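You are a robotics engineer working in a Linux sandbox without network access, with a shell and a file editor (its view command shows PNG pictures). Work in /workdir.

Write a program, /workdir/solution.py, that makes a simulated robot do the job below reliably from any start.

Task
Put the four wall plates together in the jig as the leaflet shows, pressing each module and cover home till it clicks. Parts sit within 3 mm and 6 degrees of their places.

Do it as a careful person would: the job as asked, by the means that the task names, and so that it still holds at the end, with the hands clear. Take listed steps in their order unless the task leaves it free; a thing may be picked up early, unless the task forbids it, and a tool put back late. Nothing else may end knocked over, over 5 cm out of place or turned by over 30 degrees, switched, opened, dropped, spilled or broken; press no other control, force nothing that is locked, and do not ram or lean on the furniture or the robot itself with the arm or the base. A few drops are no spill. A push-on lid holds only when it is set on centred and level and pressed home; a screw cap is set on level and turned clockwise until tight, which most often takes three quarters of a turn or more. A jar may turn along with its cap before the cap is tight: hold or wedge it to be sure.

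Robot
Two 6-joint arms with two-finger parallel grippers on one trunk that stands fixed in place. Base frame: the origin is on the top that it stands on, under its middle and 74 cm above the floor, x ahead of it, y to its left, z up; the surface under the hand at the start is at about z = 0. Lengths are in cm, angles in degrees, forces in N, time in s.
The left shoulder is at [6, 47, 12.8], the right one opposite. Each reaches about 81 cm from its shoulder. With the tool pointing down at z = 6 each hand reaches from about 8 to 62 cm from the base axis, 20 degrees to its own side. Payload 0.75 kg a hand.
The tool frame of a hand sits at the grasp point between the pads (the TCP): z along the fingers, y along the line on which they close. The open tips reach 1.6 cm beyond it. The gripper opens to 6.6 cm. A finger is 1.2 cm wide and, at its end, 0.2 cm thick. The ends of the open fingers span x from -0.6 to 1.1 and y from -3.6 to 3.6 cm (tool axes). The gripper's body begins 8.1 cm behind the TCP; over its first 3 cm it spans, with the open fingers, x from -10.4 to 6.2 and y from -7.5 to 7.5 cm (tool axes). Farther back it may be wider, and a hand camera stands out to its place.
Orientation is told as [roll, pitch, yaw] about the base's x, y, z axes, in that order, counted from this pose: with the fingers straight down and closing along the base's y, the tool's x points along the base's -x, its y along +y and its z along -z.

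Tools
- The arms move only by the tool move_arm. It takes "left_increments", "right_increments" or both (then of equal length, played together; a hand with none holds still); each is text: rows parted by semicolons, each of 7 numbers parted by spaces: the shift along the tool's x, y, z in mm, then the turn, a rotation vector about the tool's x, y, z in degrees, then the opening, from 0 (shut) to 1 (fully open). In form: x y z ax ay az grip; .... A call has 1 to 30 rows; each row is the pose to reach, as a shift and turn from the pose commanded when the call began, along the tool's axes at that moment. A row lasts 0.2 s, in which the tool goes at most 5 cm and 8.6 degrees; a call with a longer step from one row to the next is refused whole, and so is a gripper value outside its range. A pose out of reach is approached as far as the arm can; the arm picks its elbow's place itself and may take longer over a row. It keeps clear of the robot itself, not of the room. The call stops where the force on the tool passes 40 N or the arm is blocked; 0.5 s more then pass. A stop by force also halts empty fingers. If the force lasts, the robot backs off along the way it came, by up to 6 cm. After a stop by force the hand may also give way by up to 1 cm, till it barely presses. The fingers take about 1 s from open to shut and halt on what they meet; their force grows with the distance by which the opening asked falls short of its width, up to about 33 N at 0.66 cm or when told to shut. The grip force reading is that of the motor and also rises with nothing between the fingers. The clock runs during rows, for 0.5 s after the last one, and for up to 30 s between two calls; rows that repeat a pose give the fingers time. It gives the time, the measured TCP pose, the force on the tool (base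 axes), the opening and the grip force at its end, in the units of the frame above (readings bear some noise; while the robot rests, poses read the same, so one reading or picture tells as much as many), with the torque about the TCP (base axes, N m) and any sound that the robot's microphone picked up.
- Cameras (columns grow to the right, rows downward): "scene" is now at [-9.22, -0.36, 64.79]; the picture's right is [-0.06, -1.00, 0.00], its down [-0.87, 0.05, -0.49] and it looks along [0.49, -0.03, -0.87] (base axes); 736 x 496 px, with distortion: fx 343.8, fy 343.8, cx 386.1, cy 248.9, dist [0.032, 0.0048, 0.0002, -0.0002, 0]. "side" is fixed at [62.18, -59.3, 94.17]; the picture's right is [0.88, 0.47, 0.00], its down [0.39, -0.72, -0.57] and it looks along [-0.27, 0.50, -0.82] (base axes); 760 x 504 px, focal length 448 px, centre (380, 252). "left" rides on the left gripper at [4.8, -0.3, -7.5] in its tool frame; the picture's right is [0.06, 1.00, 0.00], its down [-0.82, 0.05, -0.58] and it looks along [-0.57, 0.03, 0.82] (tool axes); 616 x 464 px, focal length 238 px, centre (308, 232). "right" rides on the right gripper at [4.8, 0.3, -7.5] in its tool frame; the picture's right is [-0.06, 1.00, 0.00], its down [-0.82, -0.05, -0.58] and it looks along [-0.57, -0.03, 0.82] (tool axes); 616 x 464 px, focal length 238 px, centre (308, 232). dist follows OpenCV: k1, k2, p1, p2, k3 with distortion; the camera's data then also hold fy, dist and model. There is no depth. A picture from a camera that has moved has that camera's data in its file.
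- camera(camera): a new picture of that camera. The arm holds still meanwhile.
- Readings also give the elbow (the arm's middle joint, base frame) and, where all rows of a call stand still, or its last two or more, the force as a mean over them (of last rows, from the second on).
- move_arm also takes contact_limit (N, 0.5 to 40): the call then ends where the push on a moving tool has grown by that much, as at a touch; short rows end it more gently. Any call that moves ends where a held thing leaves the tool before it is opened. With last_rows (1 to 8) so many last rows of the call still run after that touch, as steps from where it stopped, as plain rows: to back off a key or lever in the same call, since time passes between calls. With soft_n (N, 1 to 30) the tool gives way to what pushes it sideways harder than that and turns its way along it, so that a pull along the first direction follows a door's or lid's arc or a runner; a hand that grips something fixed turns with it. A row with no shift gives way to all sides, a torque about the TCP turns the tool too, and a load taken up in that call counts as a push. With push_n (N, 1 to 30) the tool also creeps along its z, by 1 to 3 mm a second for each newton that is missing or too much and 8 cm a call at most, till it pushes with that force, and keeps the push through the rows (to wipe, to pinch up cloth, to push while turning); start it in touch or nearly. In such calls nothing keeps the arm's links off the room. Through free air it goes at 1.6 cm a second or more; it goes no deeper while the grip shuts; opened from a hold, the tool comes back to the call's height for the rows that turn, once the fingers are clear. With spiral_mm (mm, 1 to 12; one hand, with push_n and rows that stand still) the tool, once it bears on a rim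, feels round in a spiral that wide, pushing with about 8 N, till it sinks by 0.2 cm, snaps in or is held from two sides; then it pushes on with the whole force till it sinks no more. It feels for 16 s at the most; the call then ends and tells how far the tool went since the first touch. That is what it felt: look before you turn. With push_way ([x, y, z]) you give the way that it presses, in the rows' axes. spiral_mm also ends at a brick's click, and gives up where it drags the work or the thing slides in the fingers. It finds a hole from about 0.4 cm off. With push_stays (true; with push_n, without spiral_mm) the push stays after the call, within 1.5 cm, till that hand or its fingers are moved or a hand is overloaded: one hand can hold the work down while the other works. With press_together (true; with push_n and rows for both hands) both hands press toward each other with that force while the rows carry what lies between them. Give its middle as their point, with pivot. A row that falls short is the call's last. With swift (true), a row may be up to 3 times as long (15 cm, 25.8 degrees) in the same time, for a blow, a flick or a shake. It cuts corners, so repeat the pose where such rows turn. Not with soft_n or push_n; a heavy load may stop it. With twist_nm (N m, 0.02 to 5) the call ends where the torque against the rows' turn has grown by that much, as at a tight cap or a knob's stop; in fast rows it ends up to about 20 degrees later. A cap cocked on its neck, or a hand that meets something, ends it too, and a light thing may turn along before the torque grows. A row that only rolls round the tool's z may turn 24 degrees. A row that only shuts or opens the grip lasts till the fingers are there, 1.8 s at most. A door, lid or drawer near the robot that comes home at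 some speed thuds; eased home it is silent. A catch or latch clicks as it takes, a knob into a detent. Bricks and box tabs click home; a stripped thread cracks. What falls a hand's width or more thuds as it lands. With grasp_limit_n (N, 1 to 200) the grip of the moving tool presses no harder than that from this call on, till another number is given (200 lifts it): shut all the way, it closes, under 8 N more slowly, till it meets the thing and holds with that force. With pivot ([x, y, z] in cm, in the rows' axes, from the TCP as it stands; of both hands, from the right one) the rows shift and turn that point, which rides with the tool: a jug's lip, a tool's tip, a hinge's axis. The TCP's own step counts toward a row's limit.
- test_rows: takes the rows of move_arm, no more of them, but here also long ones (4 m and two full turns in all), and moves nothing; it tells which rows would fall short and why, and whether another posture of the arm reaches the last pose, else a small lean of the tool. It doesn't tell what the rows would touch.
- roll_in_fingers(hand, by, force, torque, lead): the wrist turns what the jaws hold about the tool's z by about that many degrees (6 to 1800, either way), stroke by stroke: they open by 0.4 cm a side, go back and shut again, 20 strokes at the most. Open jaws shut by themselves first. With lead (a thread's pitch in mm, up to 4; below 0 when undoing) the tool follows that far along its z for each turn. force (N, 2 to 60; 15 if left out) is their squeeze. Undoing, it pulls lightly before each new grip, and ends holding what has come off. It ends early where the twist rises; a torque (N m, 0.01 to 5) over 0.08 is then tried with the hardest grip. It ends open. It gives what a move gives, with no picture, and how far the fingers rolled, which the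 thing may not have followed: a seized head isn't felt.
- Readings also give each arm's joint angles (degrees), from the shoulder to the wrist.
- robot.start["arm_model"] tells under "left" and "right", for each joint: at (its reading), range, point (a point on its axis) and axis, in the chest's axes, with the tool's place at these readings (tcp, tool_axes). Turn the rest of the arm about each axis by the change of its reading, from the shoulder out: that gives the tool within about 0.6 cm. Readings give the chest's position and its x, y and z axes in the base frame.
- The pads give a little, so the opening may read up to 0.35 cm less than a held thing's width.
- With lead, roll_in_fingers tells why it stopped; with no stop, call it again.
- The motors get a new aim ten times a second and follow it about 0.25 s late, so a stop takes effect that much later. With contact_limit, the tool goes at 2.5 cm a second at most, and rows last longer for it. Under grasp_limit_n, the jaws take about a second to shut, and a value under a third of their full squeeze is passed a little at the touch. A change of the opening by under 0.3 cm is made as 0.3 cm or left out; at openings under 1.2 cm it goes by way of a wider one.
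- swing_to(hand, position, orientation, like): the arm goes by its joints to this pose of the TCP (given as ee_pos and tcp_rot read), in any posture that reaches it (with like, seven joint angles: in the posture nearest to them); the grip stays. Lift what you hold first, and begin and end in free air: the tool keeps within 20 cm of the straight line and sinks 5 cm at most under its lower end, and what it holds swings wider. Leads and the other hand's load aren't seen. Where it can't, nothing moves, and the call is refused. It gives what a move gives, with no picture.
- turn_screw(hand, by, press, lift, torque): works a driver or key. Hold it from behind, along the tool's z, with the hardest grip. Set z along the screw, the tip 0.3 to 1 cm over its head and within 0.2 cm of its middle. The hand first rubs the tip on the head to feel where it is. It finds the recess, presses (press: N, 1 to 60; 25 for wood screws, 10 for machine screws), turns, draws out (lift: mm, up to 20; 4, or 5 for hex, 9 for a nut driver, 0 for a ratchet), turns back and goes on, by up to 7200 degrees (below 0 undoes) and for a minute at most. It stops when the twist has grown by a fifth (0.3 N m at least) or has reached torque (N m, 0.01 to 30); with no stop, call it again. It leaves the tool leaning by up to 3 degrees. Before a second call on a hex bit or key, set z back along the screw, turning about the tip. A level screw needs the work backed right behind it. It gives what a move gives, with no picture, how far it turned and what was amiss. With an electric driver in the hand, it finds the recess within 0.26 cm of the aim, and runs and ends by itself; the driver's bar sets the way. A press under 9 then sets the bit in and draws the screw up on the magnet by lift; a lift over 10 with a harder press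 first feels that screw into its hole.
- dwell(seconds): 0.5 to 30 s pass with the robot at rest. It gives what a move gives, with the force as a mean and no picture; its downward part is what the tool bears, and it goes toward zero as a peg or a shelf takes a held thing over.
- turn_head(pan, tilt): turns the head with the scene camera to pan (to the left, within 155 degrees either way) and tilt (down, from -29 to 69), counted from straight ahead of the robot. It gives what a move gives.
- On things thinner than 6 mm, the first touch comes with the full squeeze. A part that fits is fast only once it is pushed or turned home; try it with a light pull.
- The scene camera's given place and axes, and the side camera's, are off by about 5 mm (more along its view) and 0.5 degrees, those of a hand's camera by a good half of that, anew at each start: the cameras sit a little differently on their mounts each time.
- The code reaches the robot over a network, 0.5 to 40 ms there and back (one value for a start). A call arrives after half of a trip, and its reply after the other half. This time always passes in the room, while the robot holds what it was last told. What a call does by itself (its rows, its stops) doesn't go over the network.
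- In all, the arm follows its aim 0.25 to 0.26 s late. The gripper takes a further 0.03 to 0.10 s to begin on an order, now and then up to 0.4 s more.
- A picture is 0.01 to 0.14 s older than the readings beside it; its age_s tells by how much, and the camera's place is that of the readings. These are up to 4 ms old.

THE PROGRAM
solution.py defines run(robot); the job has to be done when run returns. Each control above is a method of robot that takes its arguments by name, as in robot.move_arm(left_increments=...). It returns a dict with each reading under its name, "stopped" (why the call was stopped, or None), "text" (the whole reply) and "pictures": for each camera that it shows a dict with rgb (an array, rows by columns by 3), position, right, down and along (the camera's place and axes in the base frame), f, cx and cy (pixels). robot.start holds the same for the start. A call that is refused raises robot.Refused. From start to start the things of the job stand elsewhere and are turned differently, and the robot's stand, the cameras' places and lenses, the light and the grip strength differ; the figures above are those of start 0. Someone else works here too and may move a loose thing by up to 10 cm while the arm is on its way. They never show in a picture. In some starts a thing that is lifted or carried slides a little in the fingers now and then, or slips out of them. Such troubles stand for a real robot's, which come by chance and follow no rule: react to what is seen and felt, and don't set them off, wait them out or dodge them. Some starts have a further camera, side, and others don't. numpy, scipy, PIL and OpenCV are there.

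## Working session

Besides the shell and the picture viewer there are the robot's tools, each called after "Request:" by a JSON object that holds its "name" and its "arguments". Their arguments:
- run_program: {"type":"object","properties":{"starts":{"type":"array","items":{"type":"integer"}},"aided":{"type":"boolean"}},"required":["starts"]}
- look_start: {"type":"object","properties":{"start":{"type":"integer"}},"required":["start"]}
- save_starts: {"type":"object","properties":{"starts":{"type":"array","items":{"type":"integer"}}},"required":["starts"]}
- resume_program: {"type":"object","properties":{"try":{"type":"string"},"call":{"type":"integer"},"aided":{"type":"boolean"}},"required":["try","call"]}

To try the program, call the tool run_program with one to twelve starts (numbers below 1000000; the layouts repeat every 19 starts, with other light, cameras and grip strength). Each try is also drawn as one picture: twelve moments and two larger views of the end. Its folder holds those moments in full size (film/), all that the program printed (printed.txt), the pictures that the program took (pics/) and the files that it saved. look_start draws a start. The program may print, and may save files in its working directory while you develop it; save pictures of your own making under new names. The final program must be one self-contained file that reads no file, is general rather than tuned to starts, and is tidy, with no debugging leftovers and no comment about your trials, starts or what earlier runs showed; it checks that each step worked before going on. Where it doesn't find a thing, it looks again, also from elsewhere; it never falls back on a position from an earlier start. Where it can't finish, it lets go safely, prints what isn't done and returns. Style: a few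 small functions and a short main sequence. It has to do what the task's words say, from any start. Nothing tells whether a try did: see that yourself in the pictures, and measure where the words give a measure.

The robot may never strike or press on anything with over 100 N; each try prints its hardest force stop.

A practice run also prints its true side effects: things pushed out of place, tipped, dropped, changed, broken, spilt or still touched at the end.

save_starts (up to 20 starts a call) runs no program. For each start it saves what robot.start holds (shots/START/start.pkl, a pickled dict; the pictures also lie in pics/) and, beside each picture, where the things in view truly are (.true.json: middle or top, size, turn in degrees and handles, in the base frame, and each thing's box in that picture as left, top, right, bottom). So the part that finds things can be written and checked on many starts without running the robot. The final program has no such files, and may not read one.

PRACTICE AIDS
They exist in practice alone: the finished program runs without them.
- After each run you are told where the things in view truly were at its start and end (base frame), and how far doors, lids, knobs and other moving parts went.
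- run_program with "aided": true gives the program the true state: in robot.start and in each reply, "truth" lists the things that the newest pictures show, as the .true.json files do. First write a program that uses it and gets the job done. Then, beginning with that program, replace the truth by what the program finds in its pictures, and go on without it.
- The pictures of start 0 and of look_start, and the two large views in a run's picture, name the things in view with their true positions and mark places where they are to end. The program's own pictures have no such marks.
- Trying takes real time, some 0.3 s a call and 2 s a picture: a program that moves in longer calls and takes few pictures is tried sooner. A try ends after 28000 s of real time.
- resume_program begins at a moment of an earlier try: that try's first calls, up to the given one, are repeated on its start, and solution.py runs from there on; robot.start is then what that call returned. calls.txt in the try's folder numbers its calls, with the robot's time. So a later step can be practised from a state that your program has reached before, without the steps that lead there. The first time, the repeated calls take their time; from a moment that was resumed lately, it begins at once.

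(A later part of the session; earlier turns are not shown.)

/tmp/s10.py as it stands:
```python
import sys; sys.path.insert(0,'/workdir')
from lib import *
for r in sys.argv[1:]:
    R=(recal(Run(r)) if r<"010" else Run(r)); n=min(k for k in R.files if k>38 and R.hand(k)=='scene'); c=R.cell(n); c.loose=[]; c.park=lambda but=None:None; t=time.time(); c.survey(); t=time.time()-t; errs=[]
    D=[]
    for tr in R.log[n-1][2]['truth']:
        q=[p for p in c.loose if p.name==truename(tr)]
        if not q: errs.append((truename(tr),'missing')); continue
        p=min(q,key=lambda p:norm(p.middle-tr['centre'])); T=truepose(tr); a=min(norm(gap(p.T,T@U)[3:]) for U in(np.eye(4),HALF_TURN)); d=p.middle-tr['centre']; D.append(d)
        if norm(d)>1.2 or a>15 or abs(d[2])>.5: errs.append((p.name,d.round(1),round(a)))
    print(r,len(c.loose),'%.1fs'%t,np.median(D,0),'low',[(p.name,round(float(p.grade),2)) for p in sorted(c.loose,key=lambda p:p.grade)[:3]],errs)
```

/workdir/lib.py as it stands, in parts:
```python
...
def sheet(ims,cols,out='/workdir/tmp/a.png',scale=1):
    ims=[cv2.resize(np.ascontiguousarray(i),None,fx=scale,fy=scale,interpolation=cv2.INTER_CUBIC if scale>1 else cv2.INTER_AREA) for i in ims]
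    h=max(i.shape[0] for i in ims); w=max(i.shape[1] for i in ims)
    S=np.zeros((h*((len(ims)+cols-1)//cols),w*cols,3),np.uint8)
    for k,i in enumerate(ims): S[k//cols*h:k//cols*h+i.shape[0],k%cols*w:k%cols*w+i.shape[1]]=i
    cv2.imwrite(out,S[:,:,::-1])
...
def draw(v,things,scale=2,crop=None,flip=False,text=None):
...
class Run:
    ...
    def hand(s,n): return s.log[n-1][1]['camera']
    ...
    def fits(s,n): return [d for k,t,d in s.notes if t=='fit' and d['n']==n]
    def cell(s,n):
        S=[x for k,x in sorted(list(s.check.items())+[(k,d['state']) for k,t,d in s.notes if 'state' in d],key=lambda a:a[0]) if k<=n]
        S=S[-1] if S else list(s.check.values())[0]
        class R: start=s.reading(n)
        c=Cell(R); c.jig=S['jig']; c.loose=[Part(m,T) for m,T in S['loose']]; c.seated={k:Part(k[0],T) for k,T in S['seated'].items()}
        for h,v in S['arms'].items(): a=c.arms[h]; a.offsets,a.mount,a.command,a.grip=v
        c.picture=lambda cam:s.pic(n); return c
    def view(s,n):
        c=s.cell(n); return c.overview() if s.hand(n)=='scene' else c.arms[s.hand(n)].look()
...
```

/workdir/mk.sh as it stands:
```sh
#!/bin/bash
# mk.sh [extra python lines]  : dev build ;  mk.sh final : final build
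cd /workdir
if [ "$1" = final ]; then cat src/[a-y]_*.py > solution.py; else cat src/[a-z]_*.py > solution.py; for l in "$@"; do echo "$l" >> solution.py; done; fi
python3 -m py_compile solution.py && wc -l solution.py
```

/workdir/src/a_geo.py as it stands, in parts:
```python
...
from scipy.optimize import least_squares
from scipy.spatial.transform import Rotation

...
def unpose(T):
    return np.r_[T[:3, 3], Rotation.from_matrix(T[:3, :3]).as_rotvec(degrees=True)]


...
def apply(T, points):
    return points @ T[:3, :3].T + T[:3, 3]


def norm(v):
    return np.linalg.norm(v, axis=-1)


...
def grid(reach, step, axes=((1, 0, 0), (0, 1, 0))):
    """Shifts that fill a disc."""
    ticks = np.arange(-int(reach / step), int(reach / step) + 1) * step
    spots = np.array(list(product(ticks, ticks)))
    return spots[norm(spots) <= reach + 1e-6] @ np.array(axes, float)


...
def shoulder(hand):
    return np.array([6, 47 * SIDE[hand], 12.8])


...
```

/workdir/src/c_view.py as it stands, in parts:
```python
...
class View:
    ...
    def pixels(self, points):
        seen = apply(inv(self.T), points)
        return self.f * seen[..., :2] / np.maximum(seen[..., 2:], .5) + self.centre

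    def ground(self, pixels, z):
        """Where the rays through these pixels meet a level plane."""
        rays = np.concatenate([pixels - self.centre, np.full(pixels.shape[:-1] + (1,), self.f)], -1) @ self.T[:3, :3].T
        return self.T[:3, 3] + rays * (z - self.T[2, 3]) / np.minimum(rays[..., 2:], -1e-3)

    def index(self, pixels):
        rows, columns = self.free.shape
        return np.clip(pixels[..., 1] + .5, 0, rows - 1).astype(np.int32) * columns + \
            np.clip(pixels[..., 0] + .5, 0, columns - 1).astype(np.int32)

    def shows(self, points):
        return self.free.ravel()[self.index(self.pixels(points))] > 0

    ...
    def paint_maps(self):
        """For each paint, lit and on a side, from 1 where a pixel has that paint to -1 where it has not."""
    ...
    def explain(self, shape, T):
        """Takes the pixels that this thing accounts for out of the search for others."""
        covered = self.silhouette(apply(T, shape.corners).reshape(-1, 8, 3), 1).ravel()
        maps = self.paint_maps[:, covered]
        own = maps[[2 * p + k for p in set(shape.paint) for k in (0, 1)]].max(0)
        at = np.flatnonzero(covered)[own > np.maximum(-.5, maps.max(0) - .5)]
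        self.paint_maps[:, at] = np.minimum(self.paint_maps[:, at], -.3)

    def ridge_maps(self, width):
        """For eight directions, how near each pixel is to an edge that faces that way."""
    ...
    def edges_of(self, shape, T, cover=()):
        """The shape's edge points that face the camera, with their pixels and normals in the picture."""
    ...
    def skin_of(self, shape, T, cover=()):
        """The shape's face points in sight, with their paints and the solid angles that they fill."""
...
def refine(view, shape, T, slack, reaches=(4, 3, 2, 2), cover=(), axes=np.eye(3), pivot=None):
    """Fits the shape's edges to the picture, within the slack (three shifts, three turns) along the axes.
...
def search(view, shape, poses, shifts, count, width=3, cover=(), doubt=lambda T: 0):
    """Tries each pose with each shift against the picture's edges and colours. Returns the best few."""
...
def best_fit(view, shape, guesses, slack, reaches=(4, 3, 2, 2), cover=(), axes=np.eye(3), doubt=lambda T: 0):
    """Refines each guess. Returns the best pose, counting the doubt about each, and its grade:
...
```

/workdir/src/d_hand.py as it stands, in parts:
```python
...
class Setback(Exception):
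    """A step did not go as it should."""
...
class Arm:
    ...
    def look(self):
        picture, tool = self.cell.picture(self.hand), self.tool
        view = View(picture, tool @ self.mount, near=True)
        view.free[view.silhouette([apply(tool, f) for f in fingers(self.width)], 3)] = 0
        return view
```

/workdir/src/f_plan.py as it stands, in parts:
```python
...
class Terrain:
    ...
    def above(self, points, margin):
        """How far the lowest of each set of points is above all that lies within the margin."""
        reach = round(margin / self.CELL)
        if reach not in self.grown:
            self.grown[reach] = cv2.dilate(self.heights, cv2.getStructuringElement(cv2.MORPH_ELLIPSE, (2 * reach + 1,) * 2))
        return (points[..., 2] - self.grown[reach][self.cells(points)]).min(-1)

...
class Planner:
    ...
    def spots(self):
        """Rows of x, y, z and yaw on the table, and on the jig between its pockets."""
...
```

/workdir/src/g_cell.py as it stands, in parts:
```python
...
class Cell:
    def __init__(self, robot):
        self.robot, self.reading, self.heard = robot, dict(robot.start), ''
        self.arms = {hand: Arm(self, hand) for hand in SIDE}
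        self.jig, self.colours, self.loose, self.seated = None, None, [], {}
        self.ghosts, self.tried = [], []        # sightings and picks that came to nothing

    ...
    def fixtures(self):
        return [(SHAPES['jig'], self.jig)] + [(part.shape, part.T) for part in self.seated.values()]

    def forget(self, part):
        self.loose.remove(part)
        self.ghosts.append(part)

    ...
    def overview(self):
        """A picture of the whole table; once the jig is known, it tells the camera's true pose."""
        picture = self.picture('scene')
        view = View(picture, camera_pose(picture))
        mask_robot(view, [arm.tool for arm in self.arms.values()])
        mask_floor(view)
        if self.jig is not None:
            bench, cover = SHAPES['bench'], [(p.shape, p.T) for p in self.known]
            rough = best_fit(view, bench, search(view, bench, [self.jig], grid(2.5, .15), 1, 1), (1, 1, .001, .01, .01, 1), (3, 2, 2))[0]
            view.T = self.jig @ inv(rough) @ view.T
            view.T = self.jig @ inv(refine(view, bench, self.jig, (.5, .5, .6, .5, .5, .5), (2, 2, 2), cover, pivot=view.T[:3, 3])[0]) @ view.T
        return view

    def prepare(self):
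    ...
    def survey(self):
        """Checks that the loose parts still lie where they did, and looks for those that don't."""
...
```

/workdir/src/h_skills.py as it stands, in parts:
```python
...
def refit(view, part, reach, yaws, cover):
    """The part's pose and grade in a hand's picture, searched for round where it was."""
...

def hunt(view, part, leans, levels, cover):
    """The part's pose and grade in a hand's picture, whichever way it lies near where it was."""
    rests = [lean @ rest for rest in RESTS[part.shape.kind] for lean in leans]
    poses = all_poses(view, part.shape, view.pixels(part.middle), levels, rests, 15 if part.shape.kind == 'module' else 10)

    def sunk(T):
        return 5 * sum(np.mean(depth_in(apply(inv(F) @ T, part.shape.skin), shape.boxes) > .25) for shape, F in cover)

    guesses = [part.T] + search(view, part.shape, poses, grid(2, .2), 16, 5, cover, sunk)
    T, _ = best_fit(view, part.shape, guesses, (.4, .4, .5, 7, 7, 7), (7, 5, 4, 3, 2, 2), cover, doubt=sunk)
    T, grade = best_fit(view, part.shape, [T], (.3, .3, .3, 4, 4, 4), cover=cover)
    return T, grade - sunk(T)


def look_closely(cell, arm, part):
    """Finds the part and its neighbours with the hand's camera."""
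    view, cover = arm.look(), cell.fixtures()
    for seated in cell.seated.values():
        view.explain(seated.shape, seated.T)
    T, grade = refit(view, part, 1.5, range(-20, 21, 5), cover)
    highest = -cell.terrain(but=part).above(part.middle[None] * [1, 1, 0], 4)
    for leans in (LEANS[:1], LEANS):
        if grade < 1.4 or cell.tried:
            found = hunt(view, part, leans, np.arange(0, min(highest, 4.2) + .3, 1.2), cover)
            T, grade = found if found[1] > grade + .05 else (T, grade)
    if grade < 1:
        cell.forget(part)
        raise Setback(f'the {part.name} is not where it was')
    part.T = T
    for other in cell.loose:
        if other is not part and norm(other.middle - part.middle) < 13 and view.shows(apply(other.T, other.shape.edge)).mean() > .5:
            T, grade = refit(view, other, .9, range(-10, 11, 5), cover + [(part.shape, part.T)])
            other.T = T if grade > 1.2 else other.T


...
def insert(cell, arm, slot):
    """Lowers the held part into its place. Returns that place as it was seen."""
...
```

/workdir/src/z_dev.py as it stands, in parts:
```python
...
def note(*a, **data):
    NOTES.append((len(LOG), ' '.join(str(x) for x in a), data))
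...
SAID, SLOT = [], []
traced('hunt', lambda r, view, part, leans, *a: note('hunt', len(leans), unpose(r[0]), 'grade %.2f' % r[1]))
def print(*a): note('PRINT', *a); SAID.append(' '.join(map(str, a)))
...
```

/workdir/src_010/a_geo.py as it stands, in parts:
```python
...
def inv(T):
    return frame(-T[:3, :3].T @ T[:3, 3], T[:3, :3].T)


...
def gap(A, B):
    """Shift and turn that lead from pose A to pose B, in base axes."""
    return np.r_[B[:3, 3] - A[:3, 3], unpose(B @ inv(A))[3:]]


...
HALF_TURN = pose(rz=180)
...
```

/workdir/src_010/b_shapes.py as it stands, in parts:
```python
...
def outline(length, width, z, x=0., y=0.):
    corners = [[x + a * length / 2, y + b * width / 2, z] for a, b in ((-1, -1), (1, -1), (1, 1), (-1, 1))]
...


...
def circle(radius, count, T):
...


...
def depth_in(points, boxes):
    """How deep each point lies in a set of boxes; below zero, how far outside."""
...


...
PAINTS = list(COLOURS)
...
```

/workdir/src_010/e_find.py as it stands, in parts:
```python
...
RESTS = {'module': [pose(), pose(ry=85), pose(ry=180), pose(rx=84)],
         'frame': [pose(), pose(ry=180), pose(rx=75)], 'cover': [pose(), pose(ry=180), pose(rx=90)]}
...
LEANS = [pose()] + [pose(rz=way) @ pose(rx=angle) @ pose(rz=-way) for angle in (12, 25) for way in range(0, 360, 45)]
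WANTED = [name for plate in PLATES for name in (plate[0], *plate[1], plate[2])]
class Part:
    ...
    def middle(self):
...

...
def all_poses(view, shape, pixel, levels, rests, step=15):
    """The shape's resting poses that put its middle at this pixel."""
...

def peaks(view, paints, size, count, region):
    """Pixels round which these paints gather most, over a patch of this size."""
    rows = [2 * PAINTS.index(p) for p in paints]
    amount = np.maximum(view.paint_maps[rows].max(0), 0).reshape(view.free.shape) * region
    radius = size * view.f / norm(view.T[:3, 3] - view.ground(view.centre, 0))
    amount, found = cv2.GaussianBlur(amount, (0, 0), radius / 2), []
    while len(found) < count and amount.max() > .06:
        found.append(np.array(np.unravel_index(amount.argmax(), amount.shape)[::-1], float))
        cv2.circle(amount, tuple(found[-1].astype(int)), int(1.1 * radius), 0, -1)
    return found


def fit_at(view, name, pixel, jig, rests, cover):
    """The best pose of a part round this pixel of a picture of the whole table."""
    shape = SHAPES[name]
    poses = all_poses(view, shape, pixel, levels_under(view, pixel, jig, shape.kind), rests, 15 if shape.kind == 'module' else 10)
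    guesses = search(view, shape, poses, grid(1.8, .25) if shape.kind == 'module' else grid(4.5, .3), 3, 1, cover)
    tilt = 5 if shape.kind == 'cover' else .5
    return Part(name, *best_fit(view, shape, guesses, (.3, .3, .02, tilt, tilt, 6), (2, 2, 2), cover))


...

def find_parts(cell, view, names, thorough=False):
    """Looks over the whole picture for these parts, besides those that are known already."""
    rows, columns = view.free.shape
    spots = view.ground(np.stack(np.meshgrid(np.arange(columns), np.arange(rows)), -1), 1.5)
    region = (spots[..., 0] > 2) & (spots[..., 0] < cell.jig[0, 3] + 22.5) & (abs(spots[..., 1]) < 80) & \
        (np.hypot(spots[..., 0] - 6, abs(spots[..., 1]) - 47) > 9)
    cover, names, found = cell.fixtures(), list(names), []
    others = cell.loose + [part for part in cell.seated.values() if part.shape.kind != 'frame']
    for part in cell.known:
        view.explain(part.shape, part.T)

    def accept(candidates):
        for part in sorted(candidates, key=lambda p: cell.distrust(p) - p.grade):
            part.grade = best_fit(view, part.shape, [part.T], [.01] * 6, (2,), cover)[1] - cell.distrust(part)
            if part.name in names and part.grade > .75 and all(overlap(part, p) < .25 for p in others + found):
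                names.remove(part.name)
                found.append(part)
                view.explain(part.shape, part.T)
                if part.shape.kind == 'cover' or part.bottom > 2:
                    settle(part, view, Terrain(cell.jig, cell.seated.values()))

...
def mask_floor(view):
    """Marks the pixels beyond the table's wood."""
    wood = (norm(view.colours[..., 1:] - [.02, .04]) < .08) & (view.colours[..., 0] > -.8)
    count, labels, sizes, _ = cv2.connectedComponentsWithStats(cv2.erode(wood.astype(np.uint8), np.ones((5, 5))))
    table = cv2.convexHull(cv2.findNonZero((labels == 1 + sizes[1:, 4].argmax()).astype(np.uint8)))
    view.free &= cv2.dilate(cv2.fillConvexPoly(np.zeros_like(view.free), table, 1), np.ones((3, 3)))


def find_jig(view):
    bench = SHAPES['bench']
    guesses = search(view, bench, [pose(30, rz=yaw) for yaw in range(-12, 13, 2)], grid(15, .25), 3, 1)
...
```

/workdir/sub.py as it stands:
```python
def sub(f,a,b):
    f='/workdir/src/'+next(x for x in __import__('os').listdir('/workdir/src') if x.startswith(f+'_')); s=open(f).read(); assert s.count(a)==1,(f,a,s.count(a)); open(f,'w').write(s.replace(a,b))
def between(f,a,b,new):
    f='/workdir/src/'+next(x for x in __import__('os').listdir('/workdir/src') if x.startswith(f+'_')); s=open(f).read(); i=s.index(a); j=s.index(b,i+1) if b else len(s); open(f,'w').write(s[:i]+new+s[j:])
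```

View /workdir/tmp/a.png

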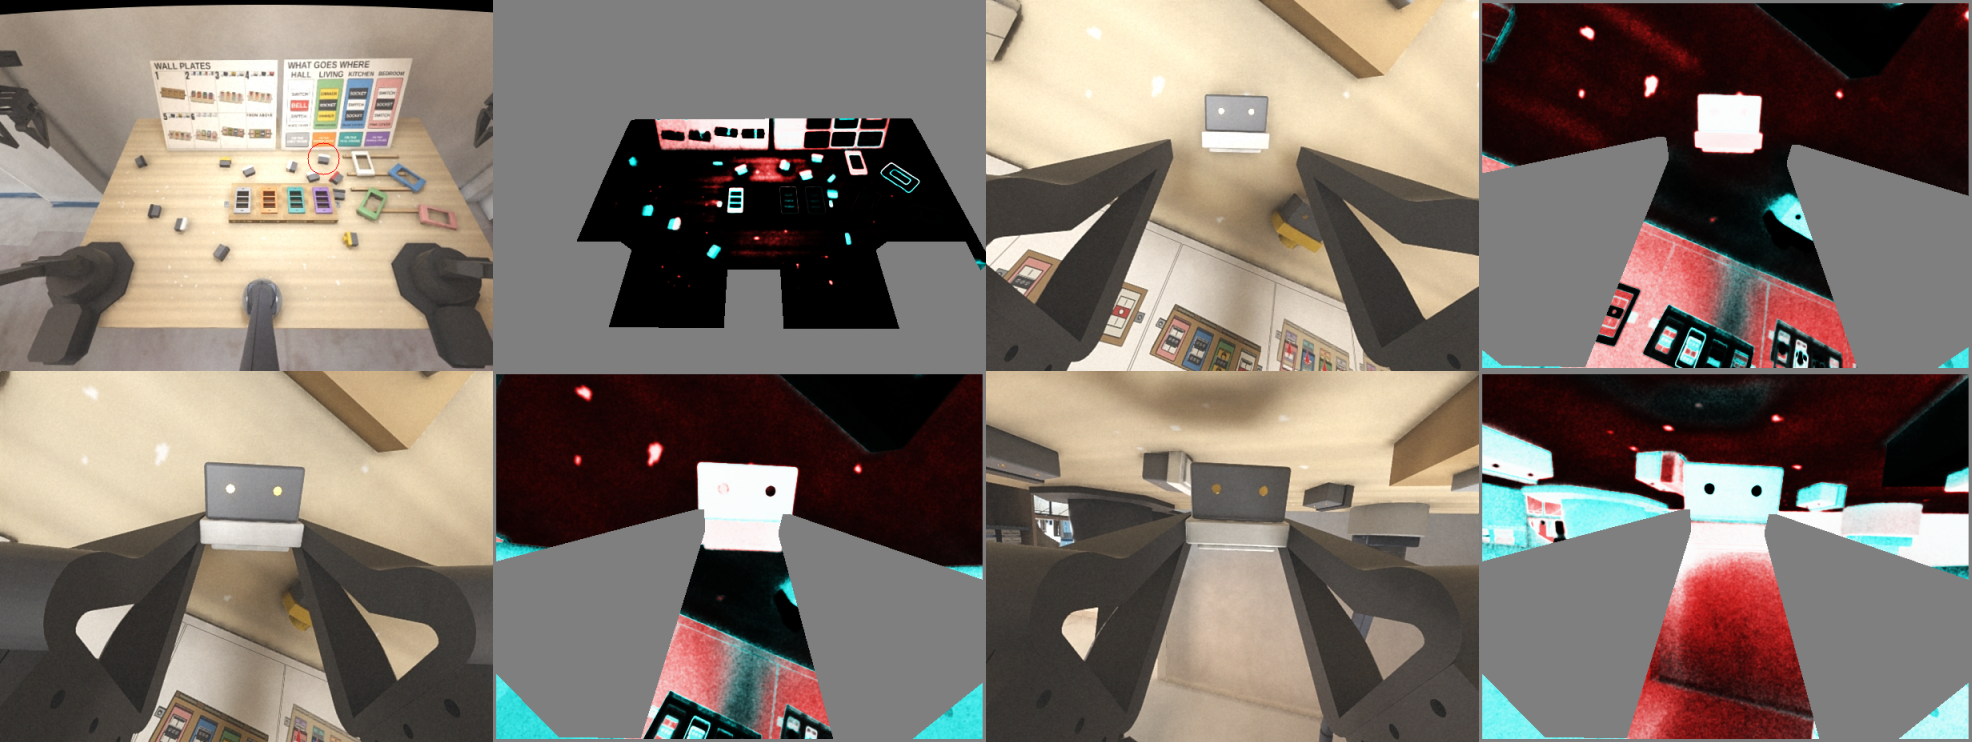

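```bash
cd /workdir && python3 - <<'E'
from sub import *
between('e',"def peaks(","def fit_at(",'''def peaks(view, paints, size, count, region):
    """Pixels round which these paints and sharp edges gather most, over a patch of this size."""
    rows = [2 * PAINTS.index(p) for p in paints]
    radius = size * view.f / norm(view.T[:3, 3] - view.ground(view.centre, 0))
    paint, edges = (cv2.GaussianBlur(np.maximum(m.max(0), 0).reshape(region.shape) * region, (0, 0), radius / 2)
                    for m in (view.paint_maps[rows], view.ridge_maps(3)))
    amount, found = paint * np.minimum(1, edges * radius / 3), []
    while len(found) < count and amount.max() > .05:
        found.append(np.array(np.unravel_index(amount.argmax(), amount.shape)[::-1], float))
        cv2.circle(amount, tuple(found[-1].astype(int)), int(1.1 * radius), 0, -1)
    return found


''')
E
cat > /tmp/v3.py <<'E'
import sys; sys.path.insert(0,'/workdir')
from lib import *
R=Run('010_1914')
for n in (170,172):
    c=R.cell(n); v=R.view(n)
    for p in find_parts(c,v,['switch'],True): print(n,p.name,p.middle,p.grade,unpose(p.T)); sheet([draw(v,[(p.shape,p.T)],2)],1)
E
python3 /tmp/v3.py; (python3 /tmp/s10.py $(ls runs | grep ^010 | head -6 | sed 's/start//') & python3 /tmp/s10.py $(ls runs | grep ^010 | tail -6| sed 's/start//'); wait) | cut -c1-200
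```

```text
172 switch [30.21 64.65  1.69] 1.1320895632895978 [30.21 64.65  0.   -0.03 -0.02 86.88]
010_1913 20 4.9s [-0.04  0.39 -0.03] low [('socket', 1.33), ('dimmer', 1.39), ('bell', 1.42)] []
010_1914 20 4.7s [-0.17 -0.32 -0.05] low [('dimmer', 1.32), ('bell', 1.43), ('dimmer', 1.46)] [('blue', array([ 0.1, -0.6, -0.5]), 2)]
010_1915 20 4.7s [-0.3  -0.19 -0.05] low [('dimmer', 1.44), ('dimmer', 1.45), ('switch', 1.54)] []
010_1916 20 4.5s [ 0.18 -0.6  -0.05] low [('dimmer', 1.3), ('dimmer', 1.3), ('bell', 1.45)] [('blue', array([ 0.8, -1. ,  0.1]), 2)]
010_1917 20 4.4s [ 1.18  0.5  -0.05] low [('bell', 1.24), ('dimmer', 1.42), ('dimmer', 1.43)] [('bell', array([ 1.3,  0.6, -0. ]), 3), ('switch', array([ 1.2,  0.5, -0. ]), 3), ('white', array([ 1.8, 
010_1918 20 4.9s [ 0.18 -0.67 -0.02] low [('dimmer', 1.42), ('pink', 1.42), ('bell', 1.6)] [('green', array([ 0.1, -0.7, -0.5]), 1)]
010_1901 20 5.0s [ 0.25  0.29 -0.05] low [('bell', 1.31), ('dimmer', 1.33), ('switch', 1.5)] []
010_1906 20 5.0s [ 0.07  0.09 -0.05] low [('white', 1.37), ('switch', 1.5), ('dimmer', 1.52)] [('green', array([ 0.2, -0.2, -0.5]), 1)]
010_1907 20 4.7s [ 0.46  0.35 -0.05] low [('dimmer', 1.1), ('bell', 1.14), ('switch', 1.44)] []
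010_1909 20 4.5s [ 0.72  0.11 -0.01] low [('bell', 1.54), ('dimmer', 1.57), ('orange', 1.62)] []
010_1911 20 4.8s [-0.19  0.18 -0.05] low [('dimmer', 1.35), ('dimmer', 1.45), ('switch', 1.54)] []
010_1912 20 4.9s [ 0.07 -0.02 -0.05] low [('dimmer', 1.26), ('dimmer', 1.36), ('socket', 1.42)] []
```

```bash
cd /workdir && python3 - <<'E'
from sub import *
sub('e','''    """Marks the pixels beyond the table's wood."""''','''    """Marks the pixels beyond the table's wood. Returns the pixels of its outline."""''')
sub('e',"""    count, labels, sizes, _ = cv2""","""    _, labels, sizes, _ = cv2""")
sub('e',"""np.ones((3, 3)))


def find_jig""","""np.ones((3, 3)))
    return table[:, 0]


def find_jig""")
sub('e',"""    region = (spots[..., 0] > 2) & (spots[..., 0] < cell.jig[0, 3] + 22.5) & (abs(spots[..., 1]) < 80) & \\
        (np.hypot(spots[..., 0] - 6, abs(spots[..., 1]) - 47) > 9)
""","""    region = (spots[..., 0] > 2) & (spots[..., 0] < cell.jig[0, 3] + 22.5) & (np.hypot(spots[..., 0] - 6, abs(spots[..., 1]) - 47) > 9)
    for *outward, offset in cell.table:
        region &= spots[..., :2] @ outward + offset < 0
""")
sub('g',"        mask_floor(view)\n","        outline = mask_floor(view)\n")
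sub('g',"""pivot=view.T[:3, 3])[0]) @ view.T
        return view""","""pivot=view.T[:3, 3])[0]) @ view.T
        self.table = ConvexHull(view.ground(outline, 0)[:, :2]).equations
        return view""")
sub('g',"self.jig, self.colours, self.loose, self.seated = None, None, [], {}","self.jig, self.table, self.colours, self.loose, self.seated = None, None, None, [], {}")
sub('a',"from scipy.spatial.transform","from scipy.spatial import ConvexHull\nfrom scipy.spatial.transform")
E
sed -i 's/outline = mask_floor(view)/rim = mask_floor(view)/; s/view.ground(outline, 0)/view.ground(rim, 0)/' src/g_cell.py
cat > /tmp/v4.py <<'E'
import sys; sys.path.insert(0,'/workdir')
from lib import *
for r in sys.argv[1:]:
    R=Run(r); n=min(k for k in R.files if k>38 and R.hand(k)=='scene'); c=R.cell(n); c.loose=[]; c.park=lambda but=None:None; c.survey(); known=c.loose; table=c.table
    hs=[k for k in R.files if k<38 and R.hand(k)!='scene']
    for k in [hs[0],hs[6],hs[8],hs[15]]:
        c=R.cell(k); c.loose=[]; c.table=table; v=R.view(k); t=time.time()
        F=find_parts(c,v,WANTED,True); tp=[];fp=[];hit=[]
        for p in F:
            q=min((q for q in known if q.name==p.name),key=lambda q:norm(q.middle-p.middle)); a=min(norm(gap(p.T,q.T@U)[3:]) for U in(np.eye(4),HALF_TURN))
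            if norm(q.middle-p.middle)<2.5: tp.append('%s %.2f%s'%(p.name,p.grade,'' if a<15 else '(%d)'%a)); hit.append(q)
            else: fp.append('%s %.2f %s'%(p.name,p.grade,p.middle.round()))
        vis=[(q.name,round(norm(q.middle-v.T[:3,3]))) for q in known if q not in hit and v.shows(apply(q.T,q.shape.edge)).mean()>.8 and apply(inv(v.T),q.middle)[2]>3]
        print(r,k,'%.0fs'%(time.time()-t),'TP',', '.join(tp),'| FP',fp,'| missed',vis,flush=True)
E
(python3 /tmp/v4.py 010_1914 010_1901 010_1907 >/tmp/o1 & python3 /tmp/v4.py 010_1912 010_1917 010_1918 > /tmp/o2; wait); cat /tmp/o1 /tmp/o2
```

```text
010_1914 6 10s TP grey 0.89, orange 1.15, teal 1.40, dimmer 1.74, switch 1.79, switch 1.70 | FP ['white 0.91 [26. 39.  1.]'] | missed []
010_1914 18 12s TP white 1.73, orange 1.64, green 1.81, teal 1.92, pink 1.43, bell 1.42, switch 1.67, switch 1.59, switch 1.54, switch 1.46 | FP ['grey 0.75 [12. 14.  2.]', 'blue 1.80 [ 40. -54.   1.]', 'switch 1.13 [47. 14.  1.]'] | missed [('blue', 73), ('socket', 26), ('socket', 48)]
010_1914 23 13s TP green 1.26, teal 1.32, dimmer 0.88, switch 1.63, switch 1.40, switch 1.14 | FP ['white 0.84 [ 41. -22.   1.]', 'blue 0.75 [ 44. -44.   2.]', 'switch 1.52 [ 33. -26.   1.]'] | missed [('socket', 31)]
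010_1914 37 12s TP teal 1.63, switch 1.61, socket 1.75 | FP ['grey 0.75 [ 32. -28.   4.]', 'switch 1.09 [3. 0. 2.]', 'socket 1.08 [ 40. -18.   1.]', 'socket 0.99 [47. 13.  1.]'] | missed []
010_1901 6 12s TP grey 1.55, orange 1.16, teal 1.74, purple 1.75, bell 1.63, switch 1.68, switch 1.31, switch 1.24(95) | FP ['white 0.99 [34. 19.  3.]', 'switch 1.35 [44. 16.  1.]', 'switch 0.82 [ 39. -25.   2.]'] | missed [('socket', 33)]
010_1901 18 12s TP orange 1.80, blue 1.72, pink 1.87, bell 1.81, dimmer 1.57, dimmer 1.52, switch 1.83, switch 1.77, socket 1.58, socket 1.43 | FP ['grey 1.50 [ 42. -39.   1.]', 'switch 1.44 [44. 16.  1.]', 'socket 1.18 [47. -4.  1.]', 'socket 1.03 [ 48. -68.   1.]'] | missed [('white', 60), ('switch', 35), ('switch', 46), ('socket', 26)]
010_1901 23 13s TP teal 1.03, bell 1.59, dimmer 1.73, dimmer 1.67, switch 1.70, switch 1.51, switch 1.19 | FP ['white 0.86 [ 49. -22.   2.]', 'green 0.90 [ 19. -29.   3.]', 'socket 1.20 [45.  9.  1.]', 'socket 0.86 [ 39. -40.   1.]'] | missed [('switch', 36)]
010_1901 37 12s TP bell 1.69, dimmer 0.99, switch 1.84, switch 1.74 | FP ['grey 0.77 [45. 19.  1.]', 'teal 0.82 [34. 28.  1.]', 'socket 1.23 [ 3. -2.  2.]', 'socket 1.11 [4. 2. 2.]', 'socket 1.10 [32. 16.  1.]'] | missed []
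010_1907 6 10s TP orange 0.94, teal 1.88, switch 1.70, switch 1.69, switch 1.45 | FP ['white 0.76 [17. 30.  3.]', 'purple 1.05 [35. 42.  2.]', 'switch 1.29 [46. 12.  1.]', 'switch 1.26 [48. 21.  1.]'] | missed [('socket', 37), ('socket', 33)]
010_1907 18 13s TP white 1.67, orange 1.60, green 1.76, teal 1.29, blue 1.70, bell 1.33, dimmer 1.62, switch 1.79, switch 1.71, switch 1.67, switch 1.55, socket 1.86 | FP ['grey 0.78 [23. 21.  2.]', 'switch 1.21 [ 47. -10.   1.]'] | missed [('switch', 51), ('socket', 77), ('socket', 40)]
010_1907 23 13s TP green 1.07, teal 1.44, bell 1.49, dimmer 1.56, dimmer 1.45, switch 1.76, switch 1.25, switch 1.19 | FP ['grey 0.99 [55.  1.  2.]', 'white 1.25 [ 56. -15.   1.]', 'orange 1.02 [37. 24.  2.]', 'blue 0.78 [ 22. -34.   3.]', 'switch 1.48 [ 47. -10.   1.]'] | missed [('switch', 38), ('socket', 34)]
010_1907 37 12s TP orange 1.58, switch 1.77, switch 1.74 | FP ['switch 1.18 [46. 13.  1.]', 'socket 1.31 [ 9. 31.  2.]', 'socket 0.90 [ 2. 40.  1.]', 'socket 1.19 [ 3. -3.  2.]', 'socket 1.17 [3. 2. 2.]'] | missed [('socket', 30)]
010_1912 6 13s TP grey 1.74, dimmer 1.69, dimmer 0.98, switch 1.71, switch 1.15 | FP ['white 1.14 [56. -5.  1.]', 'switch 1.29 [30. 26.  1.]', 'switch 1.27 [49. 17.  1.]', 'switch 1.20 [41. 15.  2.]', 'socket 1.07 [50. -5.  1.]', 'socket 0.83 [46. 23.  2.]'] | missed [('switch', 38), ('socket', 30), ('socket', 36), ('socket', 31)]
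010_1912 18 13s TP green 1.35, teal 1.12, blue 1.46, pink 1.09(171), bell 1.11(85), dimmer 1.71, dimmer 1.54, switch 1.71, switch 1.66, switch 1.18, socket 1.66 | FP ['grey 0.81 [52. 16.  2.]', 'white 0.79 [49. 26.  3.]', 'switch 1.32 [41. 15.  1.]', 'switch 0.90 [29. 21.  2.]', 'socket 1.05 [ 52. -31.   1.]'] | missed [('white', 54), ('socket', 29), ('socket', 24)]
010_1912 23 13s TP green 1.55(179), blue 1.21, dimmer 1.71, switch 1.83, switch 1.40 | FP ['grey 1.15 [54. -5.  1.]', 'white 0.81 [ 19. -20.   3.]', 'pink 0.88 [ 27. -37.   4.]', 'switch 1.29 [ 47. -18.   1.]'] | missed [('bell', 25), ('switch', 36), ('socket', 35)]
010_1912 37 13s TP green 1.30, teal 1.76, dimmer 1.67, dimmer 1.22, switch 1.63, switch 1.34 | FP ['white 1.00 [47. -6.  3.]', 'switch 1.22 [41. 16.  1.]', 'socket 1.22 [ 3. -2.  2.]', 'socket 1.20 [3. 3. 2.]'] | missed [('socket', 31)]
010_1917 6 14s TP grey 1.66, teal 1.81, switch 1.73, switch 1.40 | FP ['white 0.96 [49.  8.  4.]', 'purple 0.82 [36. 29.  2.]', 'switch 1.59 [50. 21.  1.]', 'switch 1.45 [49. -1.  1.]', 'switch 1.24 [35. 17.  1.]', 'socket 0.84 [43. 52.  2.]', 'socket 0.81 [ 39. -17.   2.]'] | missed [('switch', 37), ('socket', 40), ('socket', 38)]
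010_1917 18 12s TP white 1.82, green 1.62, purple 1.35, pink 1.44(177), bell 1.60, switch 1.85, switch 1.74, socket 1.68, socket 1.64 | FP ['grey 1.19 [ 16. -58.   2.]', 'blue 1.21 [ 43. -61.   1.]', 'switch 1.62 [50. 21.  1.]', 'switch 1.49 [35. 17.  1.]', 'socket 1.33 [42. -6.  1.]', 'socket 0.89 [41. 14.  2.]'] | missed [('blue', 82), ('switch', 36), ('socket', 31), ('socket', 23)]
010_1917 23 12s TP green 1.44, bell 1.69, dimmer 1.82, switch 1.75, switch 1.57 | FP ['switch 1.38 [49. -1.  1.]', 'switch 1.32 [ 41. -17.   1.]', 'switch 1.19 [35. 17.  1.]', 'socket 1.11 [51.  9.  2.]', 'socket 0.84 [36. 27.  1.]'] | missed [('socket', 37)]
010_1917 37 10s TP purple 0.97, dimmer 1.30, switch 1.84, switch 1.64, switch 1.40(84) | FP ['white 0.87 [51. 11.  3.]', 'blue 0.88 [47. -6.  1.]', 'socket 1.61 [15.  4.  1.]', 'socket 1.20 [3. 3. 2.]', 'socket 1.20 [ 3. -3.  2.]', 'socket 0.87 [49.  9.  1.]'] | missed [('switch', 32)]
010_1918 6 8s TP grey 1.46, orange 1.78, switch 1.81, switch 1.72, switch 1.43, socket 1.10 | FP ['white 1.14 [56.  2.  1.]', 'switch 1.21 [33. 26.  1.]'] | missed []
010_1918 18 12s TP white 1.83, orange 1.78, green 1.42, blue 1.71, bell 1.75, dimmer 1.80, dimmer 1.52, switch 1.76, switch 1.74 | FP ['grey 0.97 [ 53. -16.   1.]', 'pink 0.87 [ 28. -59.   1.]', 'switch 1.37 [ 42. -23.   1.]', 'socket 1.03 [ 47. -11.   2.]', 'socket 1.01 [ 45. -67.   1.]'] | missed [('switch', 47), ('switch', 40), ('socket', 48)]
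010_1918 23 10s TP green 1.50, bell 0.91(27), dimmer 1.79, dimmer 1.47, switch 1.75 | FP ['grey 1.20 [ 54. -17.   1.]', 'white 1.02 [51.  0.  2.]', 'socket 0.75 [ 46. -55.   1.]'] | missed [('switch', 38), ('switch', 36)]
010_1918 37 11s TP orange 1.60, teal 1.69, dimmer 1.65, dimmer 1.23, switch 1.82 | FP ['white 0.96 [54.  8.  1.]', 'switch 1.24 [ 4. -2.  2.]', 'switch 1.00 [4. 2. 2.]', 'socket 0.93 [ 30. -10.   4.]'] | missed [('switch', 25)]
```

```bash
cd /workdir && python3 - <<'E'
from sub import *
sub('e',"""    region = (spots[..., 0] > 2) & (spots[..., 0] < cell.jig[0, 3] + 22.5) & (np.hypot(spots[..., 0] - 6, abs(spots[..., 1]) - 47) > 9)
    for *outward, offset in cell.table:
        region &= spots[..., :2] @ outward + offset < 0
    cover,""","""    region = open_table(cell, view)
    cover,""")
sub('e',"""    rows, columns = view.free.shape
    spots = view.ground(np.stack(np.meshgrid(np.arange(columns), np.arange(rows)), -1), 1.5)
    region = open""","""    region = open""")
sub('e',"def find_parts(",'''def open_table(cell, view):
    """The pixels that show the table between the robot's feet and the leaflets."""
    rows, columns = view.free.shape
    spots = view.ground(np.stack(np.meshgrid(np.arange(columns), np.arange(rows)), -1), 1.5)[..., :2]
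    region = (spots[..., 0] > 2) & (spots[..., 0] < cell.jig[0, 3] + 22.5)
    for foot in (shoulder('left')[:2], shoulder('right')[:2], (-2, 0)):
        region &= norm(spots - foot) > 9
    for *outward, offset in cell.table:
        region &= spots @ outward + offset < 0
    return region


def find_parts(''')
sub('e',"part.grade > .75 and","part.grade > (1.3 if view.near else .75) and")
E
(python3 /tmp/s10.py $(ls runs | grep ^009 | head -4 | sed 's/start//') 010_1914 & python3 /tmp/s10.py $(ls runs | grep ^009 | tail -4| sed 's/start//') 010_1906; wait) | cut -c1-200; cat > /tmp/l2.py <<'E'
import sys; sys.path.insert(0,'/workdir')
from lib import *
for r,n in (('010_1907',311),('010_1907',319),('010_1907',307),('010_1901',531),('010_1901',534),('010_1901',538)):
    R=Run(r); c=R.cell(n); arm=c.arms[R.hand(n)]; f=R.fits(n)[0]; part=Part(f['name'],f['T']); c.loose=[p for p in c.loose if norm(p.middle-part.middle)>2.5]+[part]; c.tried=[1]; t=time.time()
    look_closely(c,arm,part); print(r,n,unpose(f['T']),unpose(part.T),time.time()-t)
E
python3 /tmp/l2.py; ./mk.sh
```

```text
009_1907 20 4.9s [ 0.45  0.33 -0.05] low [('bell', 1.09), ('dimmer', 1.12), ('switch', 1.4)] []
009_1908 20 4.7s [-0.21 -0.26 -0.03] low [('dimmer', 1.44), ('dimmer', 1.49), ('switch', 1.55)] []
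009_1909 20 4.8s [ 0.73  0.11 -0.01] low [('blue', 1.52), ('bell', 1.57), ('pink', 1.58)] []
009_1910 20 4.8s [-0.58 -0.2  -0.05] low [('socket', 1.4), ('dimmer', 1.64), ('dimmer', 1.64)] []
010_1906 20 4.9s [ 0.07  0.09 -0.05] low [('white', 1.37), ('switch', 1.5), ('dimmer', 1.52)] [('green', array([ 0.2, -0.2, -0.5]), 1)]
009_1901 20 4.9s [ 0.33  0.31 -0.05] low [('bell', 1.34), ('dimmer', 1.4), ('switch', 1.52)] []
009_1902 20 4.9s [-0.18 -0.13 -0.05] low [('socket', 1.33), ('switch', 1.37), ('socket', 1.49)] [('blue', array([ 0.3, -0.4, -0.5]), 0)]
009_1904 20 4.7s [-0.37  0.01 -0.05] low [('dimmer', 1.38), ('bell', 1.44), ('socket', 1.5)] []
009_1906 20 5.1s [ 0.1   0.07 -0.05] low [('white', 1.38), ('dimmer', 1.5), ('dimmer', 1.53)] []
010_1914 20 4.7s [-0.17 -0.32 -0.05] low [('dimmer', 1.32), ('bell', 1.43), ('dimmer', 1.46)] [('blue', array([ 0.1, -0.6, -0.5]), 2)]
010_1907 311 [ 30.55 -15.25   2.23   0.48  -1.46  90.49] [ 30.54 -15.24   2.36   0.48  -0.21  90.25] 16.833966493606567
010_1907 319 [ 30.58 -15.17   2.36   1.01  -1.26  90.53] [ 30.15 -15.29   2.58  16.99  -2.81  90.39] 16.060660123825073
010_1907 307 [ 30.65 -15.2    2.32  -0.05  -1.48  89.96] [  30.48  -15.74    6.81 -114.9   115.46   11.42] 16.232463121414185
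010_1901 531 [ 37.11 -46.54   1.11  12.19  84.95 -13.  ] [ 37.16 -46.52   1.14  12.9   84.76 -13.14] 21.947181940078735
010_1901 534 [ 37.09 -46.62   1.13  13.8   85.04 -14.68] [ 37.06 -46.57   1.38  18.95  89.93  -7.16] 21.918630599975586
010_1901 538 [ 37.15 -46.54   1.34  20.39  88.61  -6.59] [ 37.2  -46.65   1.14  12.75  84.12 -12.67] 22.51888132095337
1614 solution.py
```

```bash
cd /workdir && cat > /tmp/l3.py <<'E'
import sys; sys.path.insert(0,'/workdir')
from lib import *
ims=[]
for r,n in (('010_1907',319),('010_1907',307),('010_1901',534)):
    R=Run(r); c=R.cell(n); arm=c.arms[R.hand(n)]; f=R.fits(n)[0]; part=Part(f['name'],f['T']); c.loose=[p for p in c.loose if norm(p.middle-part.middle)>2.5]+[part]; c.tried=[1]; t=time.time()
    look_closely(c,arm,part); v=R.view(n); cover=c.fixtures(); sh=part.shape
    for s in c.seated.values(): v.explain(s.shape,s.T)
    for T in (f['T'],part.T):
        pts,paint,area=v.skin_of(sh,T,cover); m=v.paint_maps[paint,v.index(v.pixels(pts))]@area
        print(r,n,unpose(T),'edges %.2f'%refine(v,sh,T,[.01]*6,(2,),cover)[1],len(v.edges_of(sh,T,cover)[0]),'match %.4f area %.4f'%(m,area.sum()))
        u=v.pixels(part.middle); ims.append(draw(v,[(sh,T)],4,(u[0]-65,u[1]-60,u[0]+65,u[1]+60),True))
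sheet(ims,2)
E
python3 /tmp/l3.py
```

```text
010_1907 319 [ 30.58 -15.17   2.36   1.01  -1.26  90.53] edges 0.69 123 match 0.0437 area 0.0655
010_1907 319 [ 30.15 -15.29   2.58  16.99  -2.81  90.39] edges 0.65 115 match 0.0517 area 0.0588
010_1907 307 [ 30.65 -15.2    2.32  -0.05  -1.48  89.96] edges 0.72 120 match 0.0506 area 0.0633
010_1907 307 [  30.48  -15.74    6.81 -114.9   115.46   11.42] edges 0.84 95 match 0.0479 area 0.0557
010_1901 534 [ 37.09 -46.62   1.13  13.8   85.04 -14.68] edges 0.66 144 match 0.0754 area 0.0802
010_1901 534 [ 37.06 -46.57   1.38  18.95  89.93  -7.16] edges 0.83 144 match 0.0724 area 0.0769
```

View /workdir/tmp/a.png

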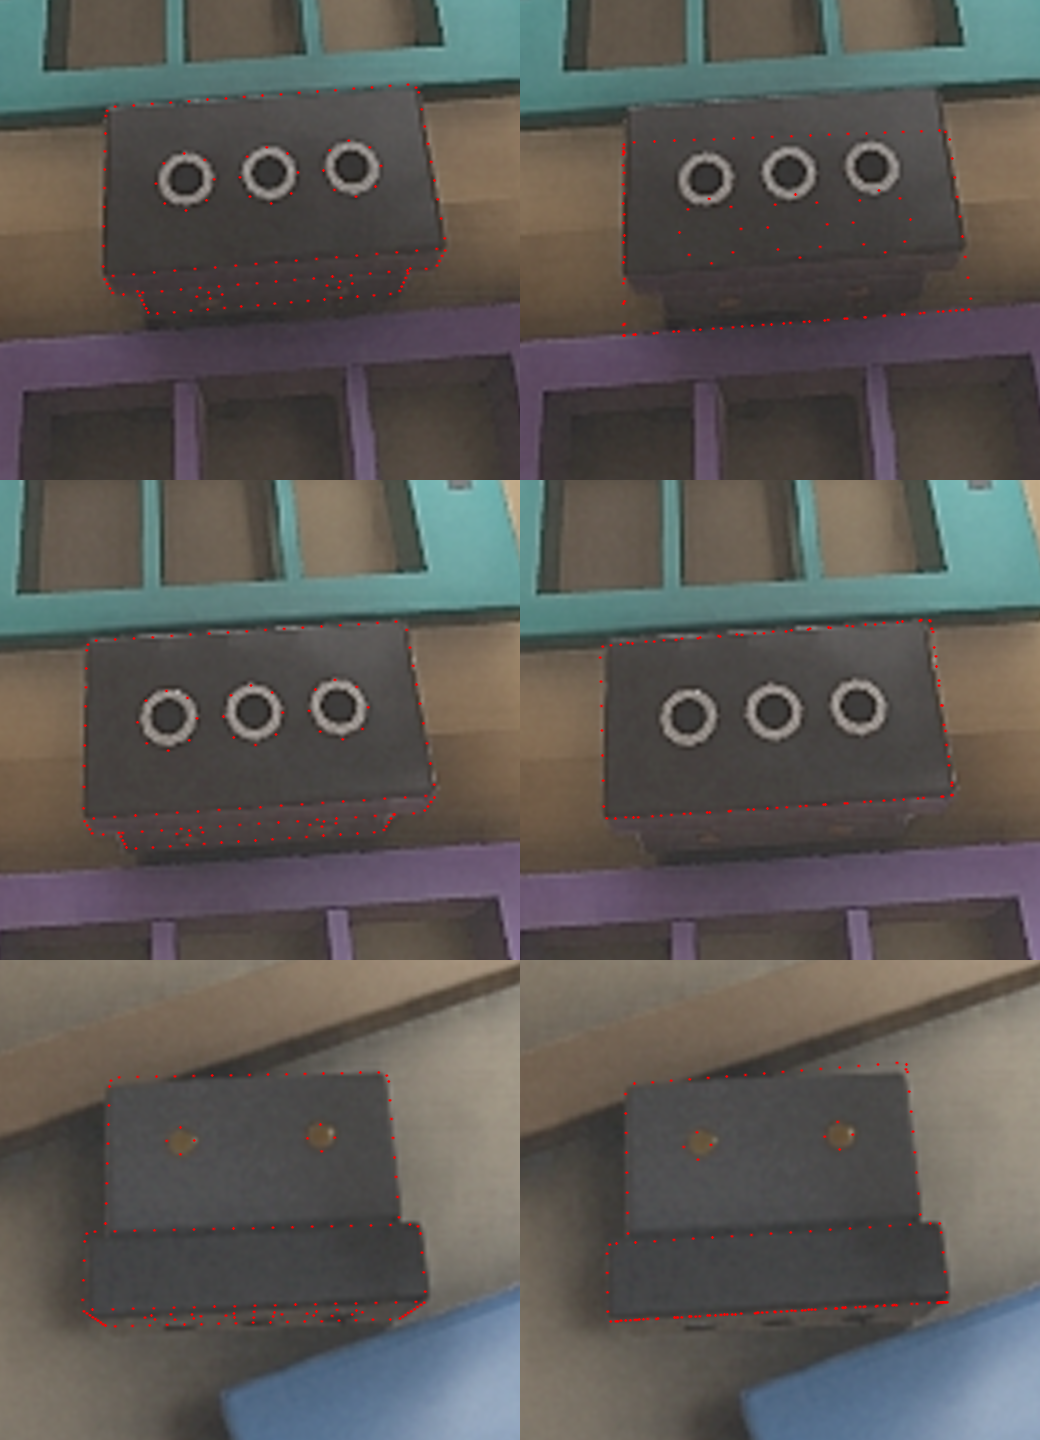

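```bash
cd /workdir && python3 - <<'E'
from sub import *
between('h',"def hunt(","    part.T = T\n",'''def hunt(cell, view, part, leans):
    """The part's pose and grade in a hand's picture, whichever way it lies near where it was."""
    shape, cover, terrain = part.shape, cell.fixtures(), cell.terrain(but=part)
    levels = np.arange(0, min(-terrain.above(part.middle[None] * [1, 1, 0], 4), 4.2) + .3, 1.2)
    rests = [lean @ rest for rest in RESTS[shape.kind] for lean in leans]
    poses = all_poses(view, shape, view.pixels(part.middle), levels, rests, 15 if shape.kind == 'module' else 10)

    def doubt(T):
        sunk = sum(np.mean(depth_in(apply(inv(F) @ T, shape.skin), fixture.boxes) > .25) for fixture, F in cover)
        return 5 * sunk + .5 * max(0, terrain.above(apply(T, shape.skin), .2) - .5)

    guesses = search(view, shape, poses, grid(2, .2), 16, 5, cover, doubt)
    T, _ = best_fit(view, shape, guesses, (.4, .4, .5, 7, 7, 7), (7, 5, 4, 3, 2, 2), cover, doubt=doubt)
    T, grade = best_fit(view, shape, [T], (.3, .3, .3, 4, 4, 4), cover=cover)
    return T, grade - doubt(T)


def look_closely(cell, arm, part):
    """Finds the part and its neighbours with the hand's camera."""
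    view, cover = arm.look(), cell.fixtures()
    for seated in cell.seated.values():
        if seated.shape.kind == part.shape.kind:
            view.explain(seated.shape, seated.T)
    T, grade = refit(view, part, 1.5, range(-20, 21, 5), cover)
    for leans in (LEANS[:1], LEANS):
        if grade < 1.4 or cell.tried:
            found = hunt(cell, view, part, leans)
            T, grade = found if found[1] > grade + .15 else (T, grade)
    if grade < 1:
        cell.forget(part)
        raise Setback(f'the {part.name} is not where it was')
''')
sub('z',"lambda r, view, part, leans, *a: note('hunt'","lambda r, cell, view, part, leans: note('hunt'")
E
python3 /tmp/l2.py; grep -H "not where" runs/010_*/notes.txt | grep PRINT; (python3 /tmp/l1.py x 010_1907 010_1912 010_1916 010_1914 > /tmp/o1 & python3 /tmp/l1.py x 010_1901 010_1913 010_1918 010_1917 > /tmp/o2; wait); cat /tmp/o1 /tmp/o2
```

```text
010_1907 311 [ 30.55 -15.25   2.23   0.48  -1.46  90.49] [ 30.54 -15.24   2.36   0.48  -0.21  90.25] 16.71770739555359
010_1907 319 [ 30.58 -15.17   2.36   1.01  -1.26  90.53] [ 30.58 -15.17   2.38   1.35  -1.55  90.27] 16.740068435668945
010_1907 307 [ 30.65 -15.2    2.32  -0.05  -1.48  89.96] [ 30.41 -14.64   2.6   12.47  -6.41  90.07] 16.39026951789856
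010_1901 531 [ 37.11 -46.54   1.11  12.19  84.95 -13.  ] [ 37.16 -46.52   1.14  12.9   84.76 -13.14] 21.099184274673462
010_1901 534 [ 37.09 -46.62   1.13  13.8   85.04 -14.68] [ 37.03 -46.66   1.22  12.08  91.33 -13.84] 20.748943567276
010_1901 538 [ 37.15 -46.54   1.34  20.39  88.61  -6.59] [ 37.2  -46.65   1.14  12.6   84.16 -13.06] 22.503556728363037
runs/010_start1907/notes.txt:128 PRINT Trying again: the teal is not where it was.
runs/010_start1912/notes.txt:543 PRINT Trying again: the socket is not where it was.
runs/010_start1916/notes.txt:365 PRINT Trying again: the bell is not where it was.
010_1907 795 white 1.39 ['1.39(2s)', '1.40(26s)'] dz -0.03 tilt 0 0
010_1912 543 the socket is not where it was [np.float64(-0.7709284662179035)] ['-0.54(1s)', '-0.34(8s)']
010_1916 274 socket 1.76 [] dz -0.26 tilt 87 85
010_1916 365 the bell is not where it was [np.float64(-0.9402936371286408)] ['-0.91(1s)', '-0.82(9s)']
010_1916 882 blue 1.80 [] dz -0.36 tilt 2 0
frame [1.68 1.76 1.87] -0.06788816475596131 0.04646792519798181
module [1.41 1.65 1.73] -0.09702229878237692 0.06604654573049636
cover [1.39 1.76 1.82] -0.1187936565708006 0.11106855218118936
010_1901 531 socket 1.20 ['1.21(1s)', '1.21(16s)'] dz nan tilt 86 None
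010_1901 886 blue 1.77 [] dz 0.27 tilt 1 0
010_1901 918 pink 1.35 ['1.70(2s)'] dz nan tilt 1 None
010_1913 397 socket 1.78 [] dz -0.27 tilt 87 85
010_1918 195 dimmer 1.33 ['1.33(2s)', '1.33(22s)'] dz -0.09 tilt 86 85
010_1918 802 blue 1.84 [] dz -0.25 tilt 0 0
010_1917 801 white 1.92 [] dz -0.26 tilt 0 0
010_1917 881 blue 1.84 [] dz -0.36 tilt 0 0
frame [1.78 1.79 1.88] -0.0753769399690933 0.03836608709215785
module [1.2  1.63 1.76] -0.09742548330606537 0.07262602161599807
cover [1.35 1.61 1.83] -0.11606705509015147 0.16312181068861736
```

```bash
cd /workdir && ./mk.sh && df -h /workdir | tail -1 && du -sh runs
```

```text
1617 solution.py
/dev/vda        252G  4.0G   78G   5% /
2.2G	runs
```

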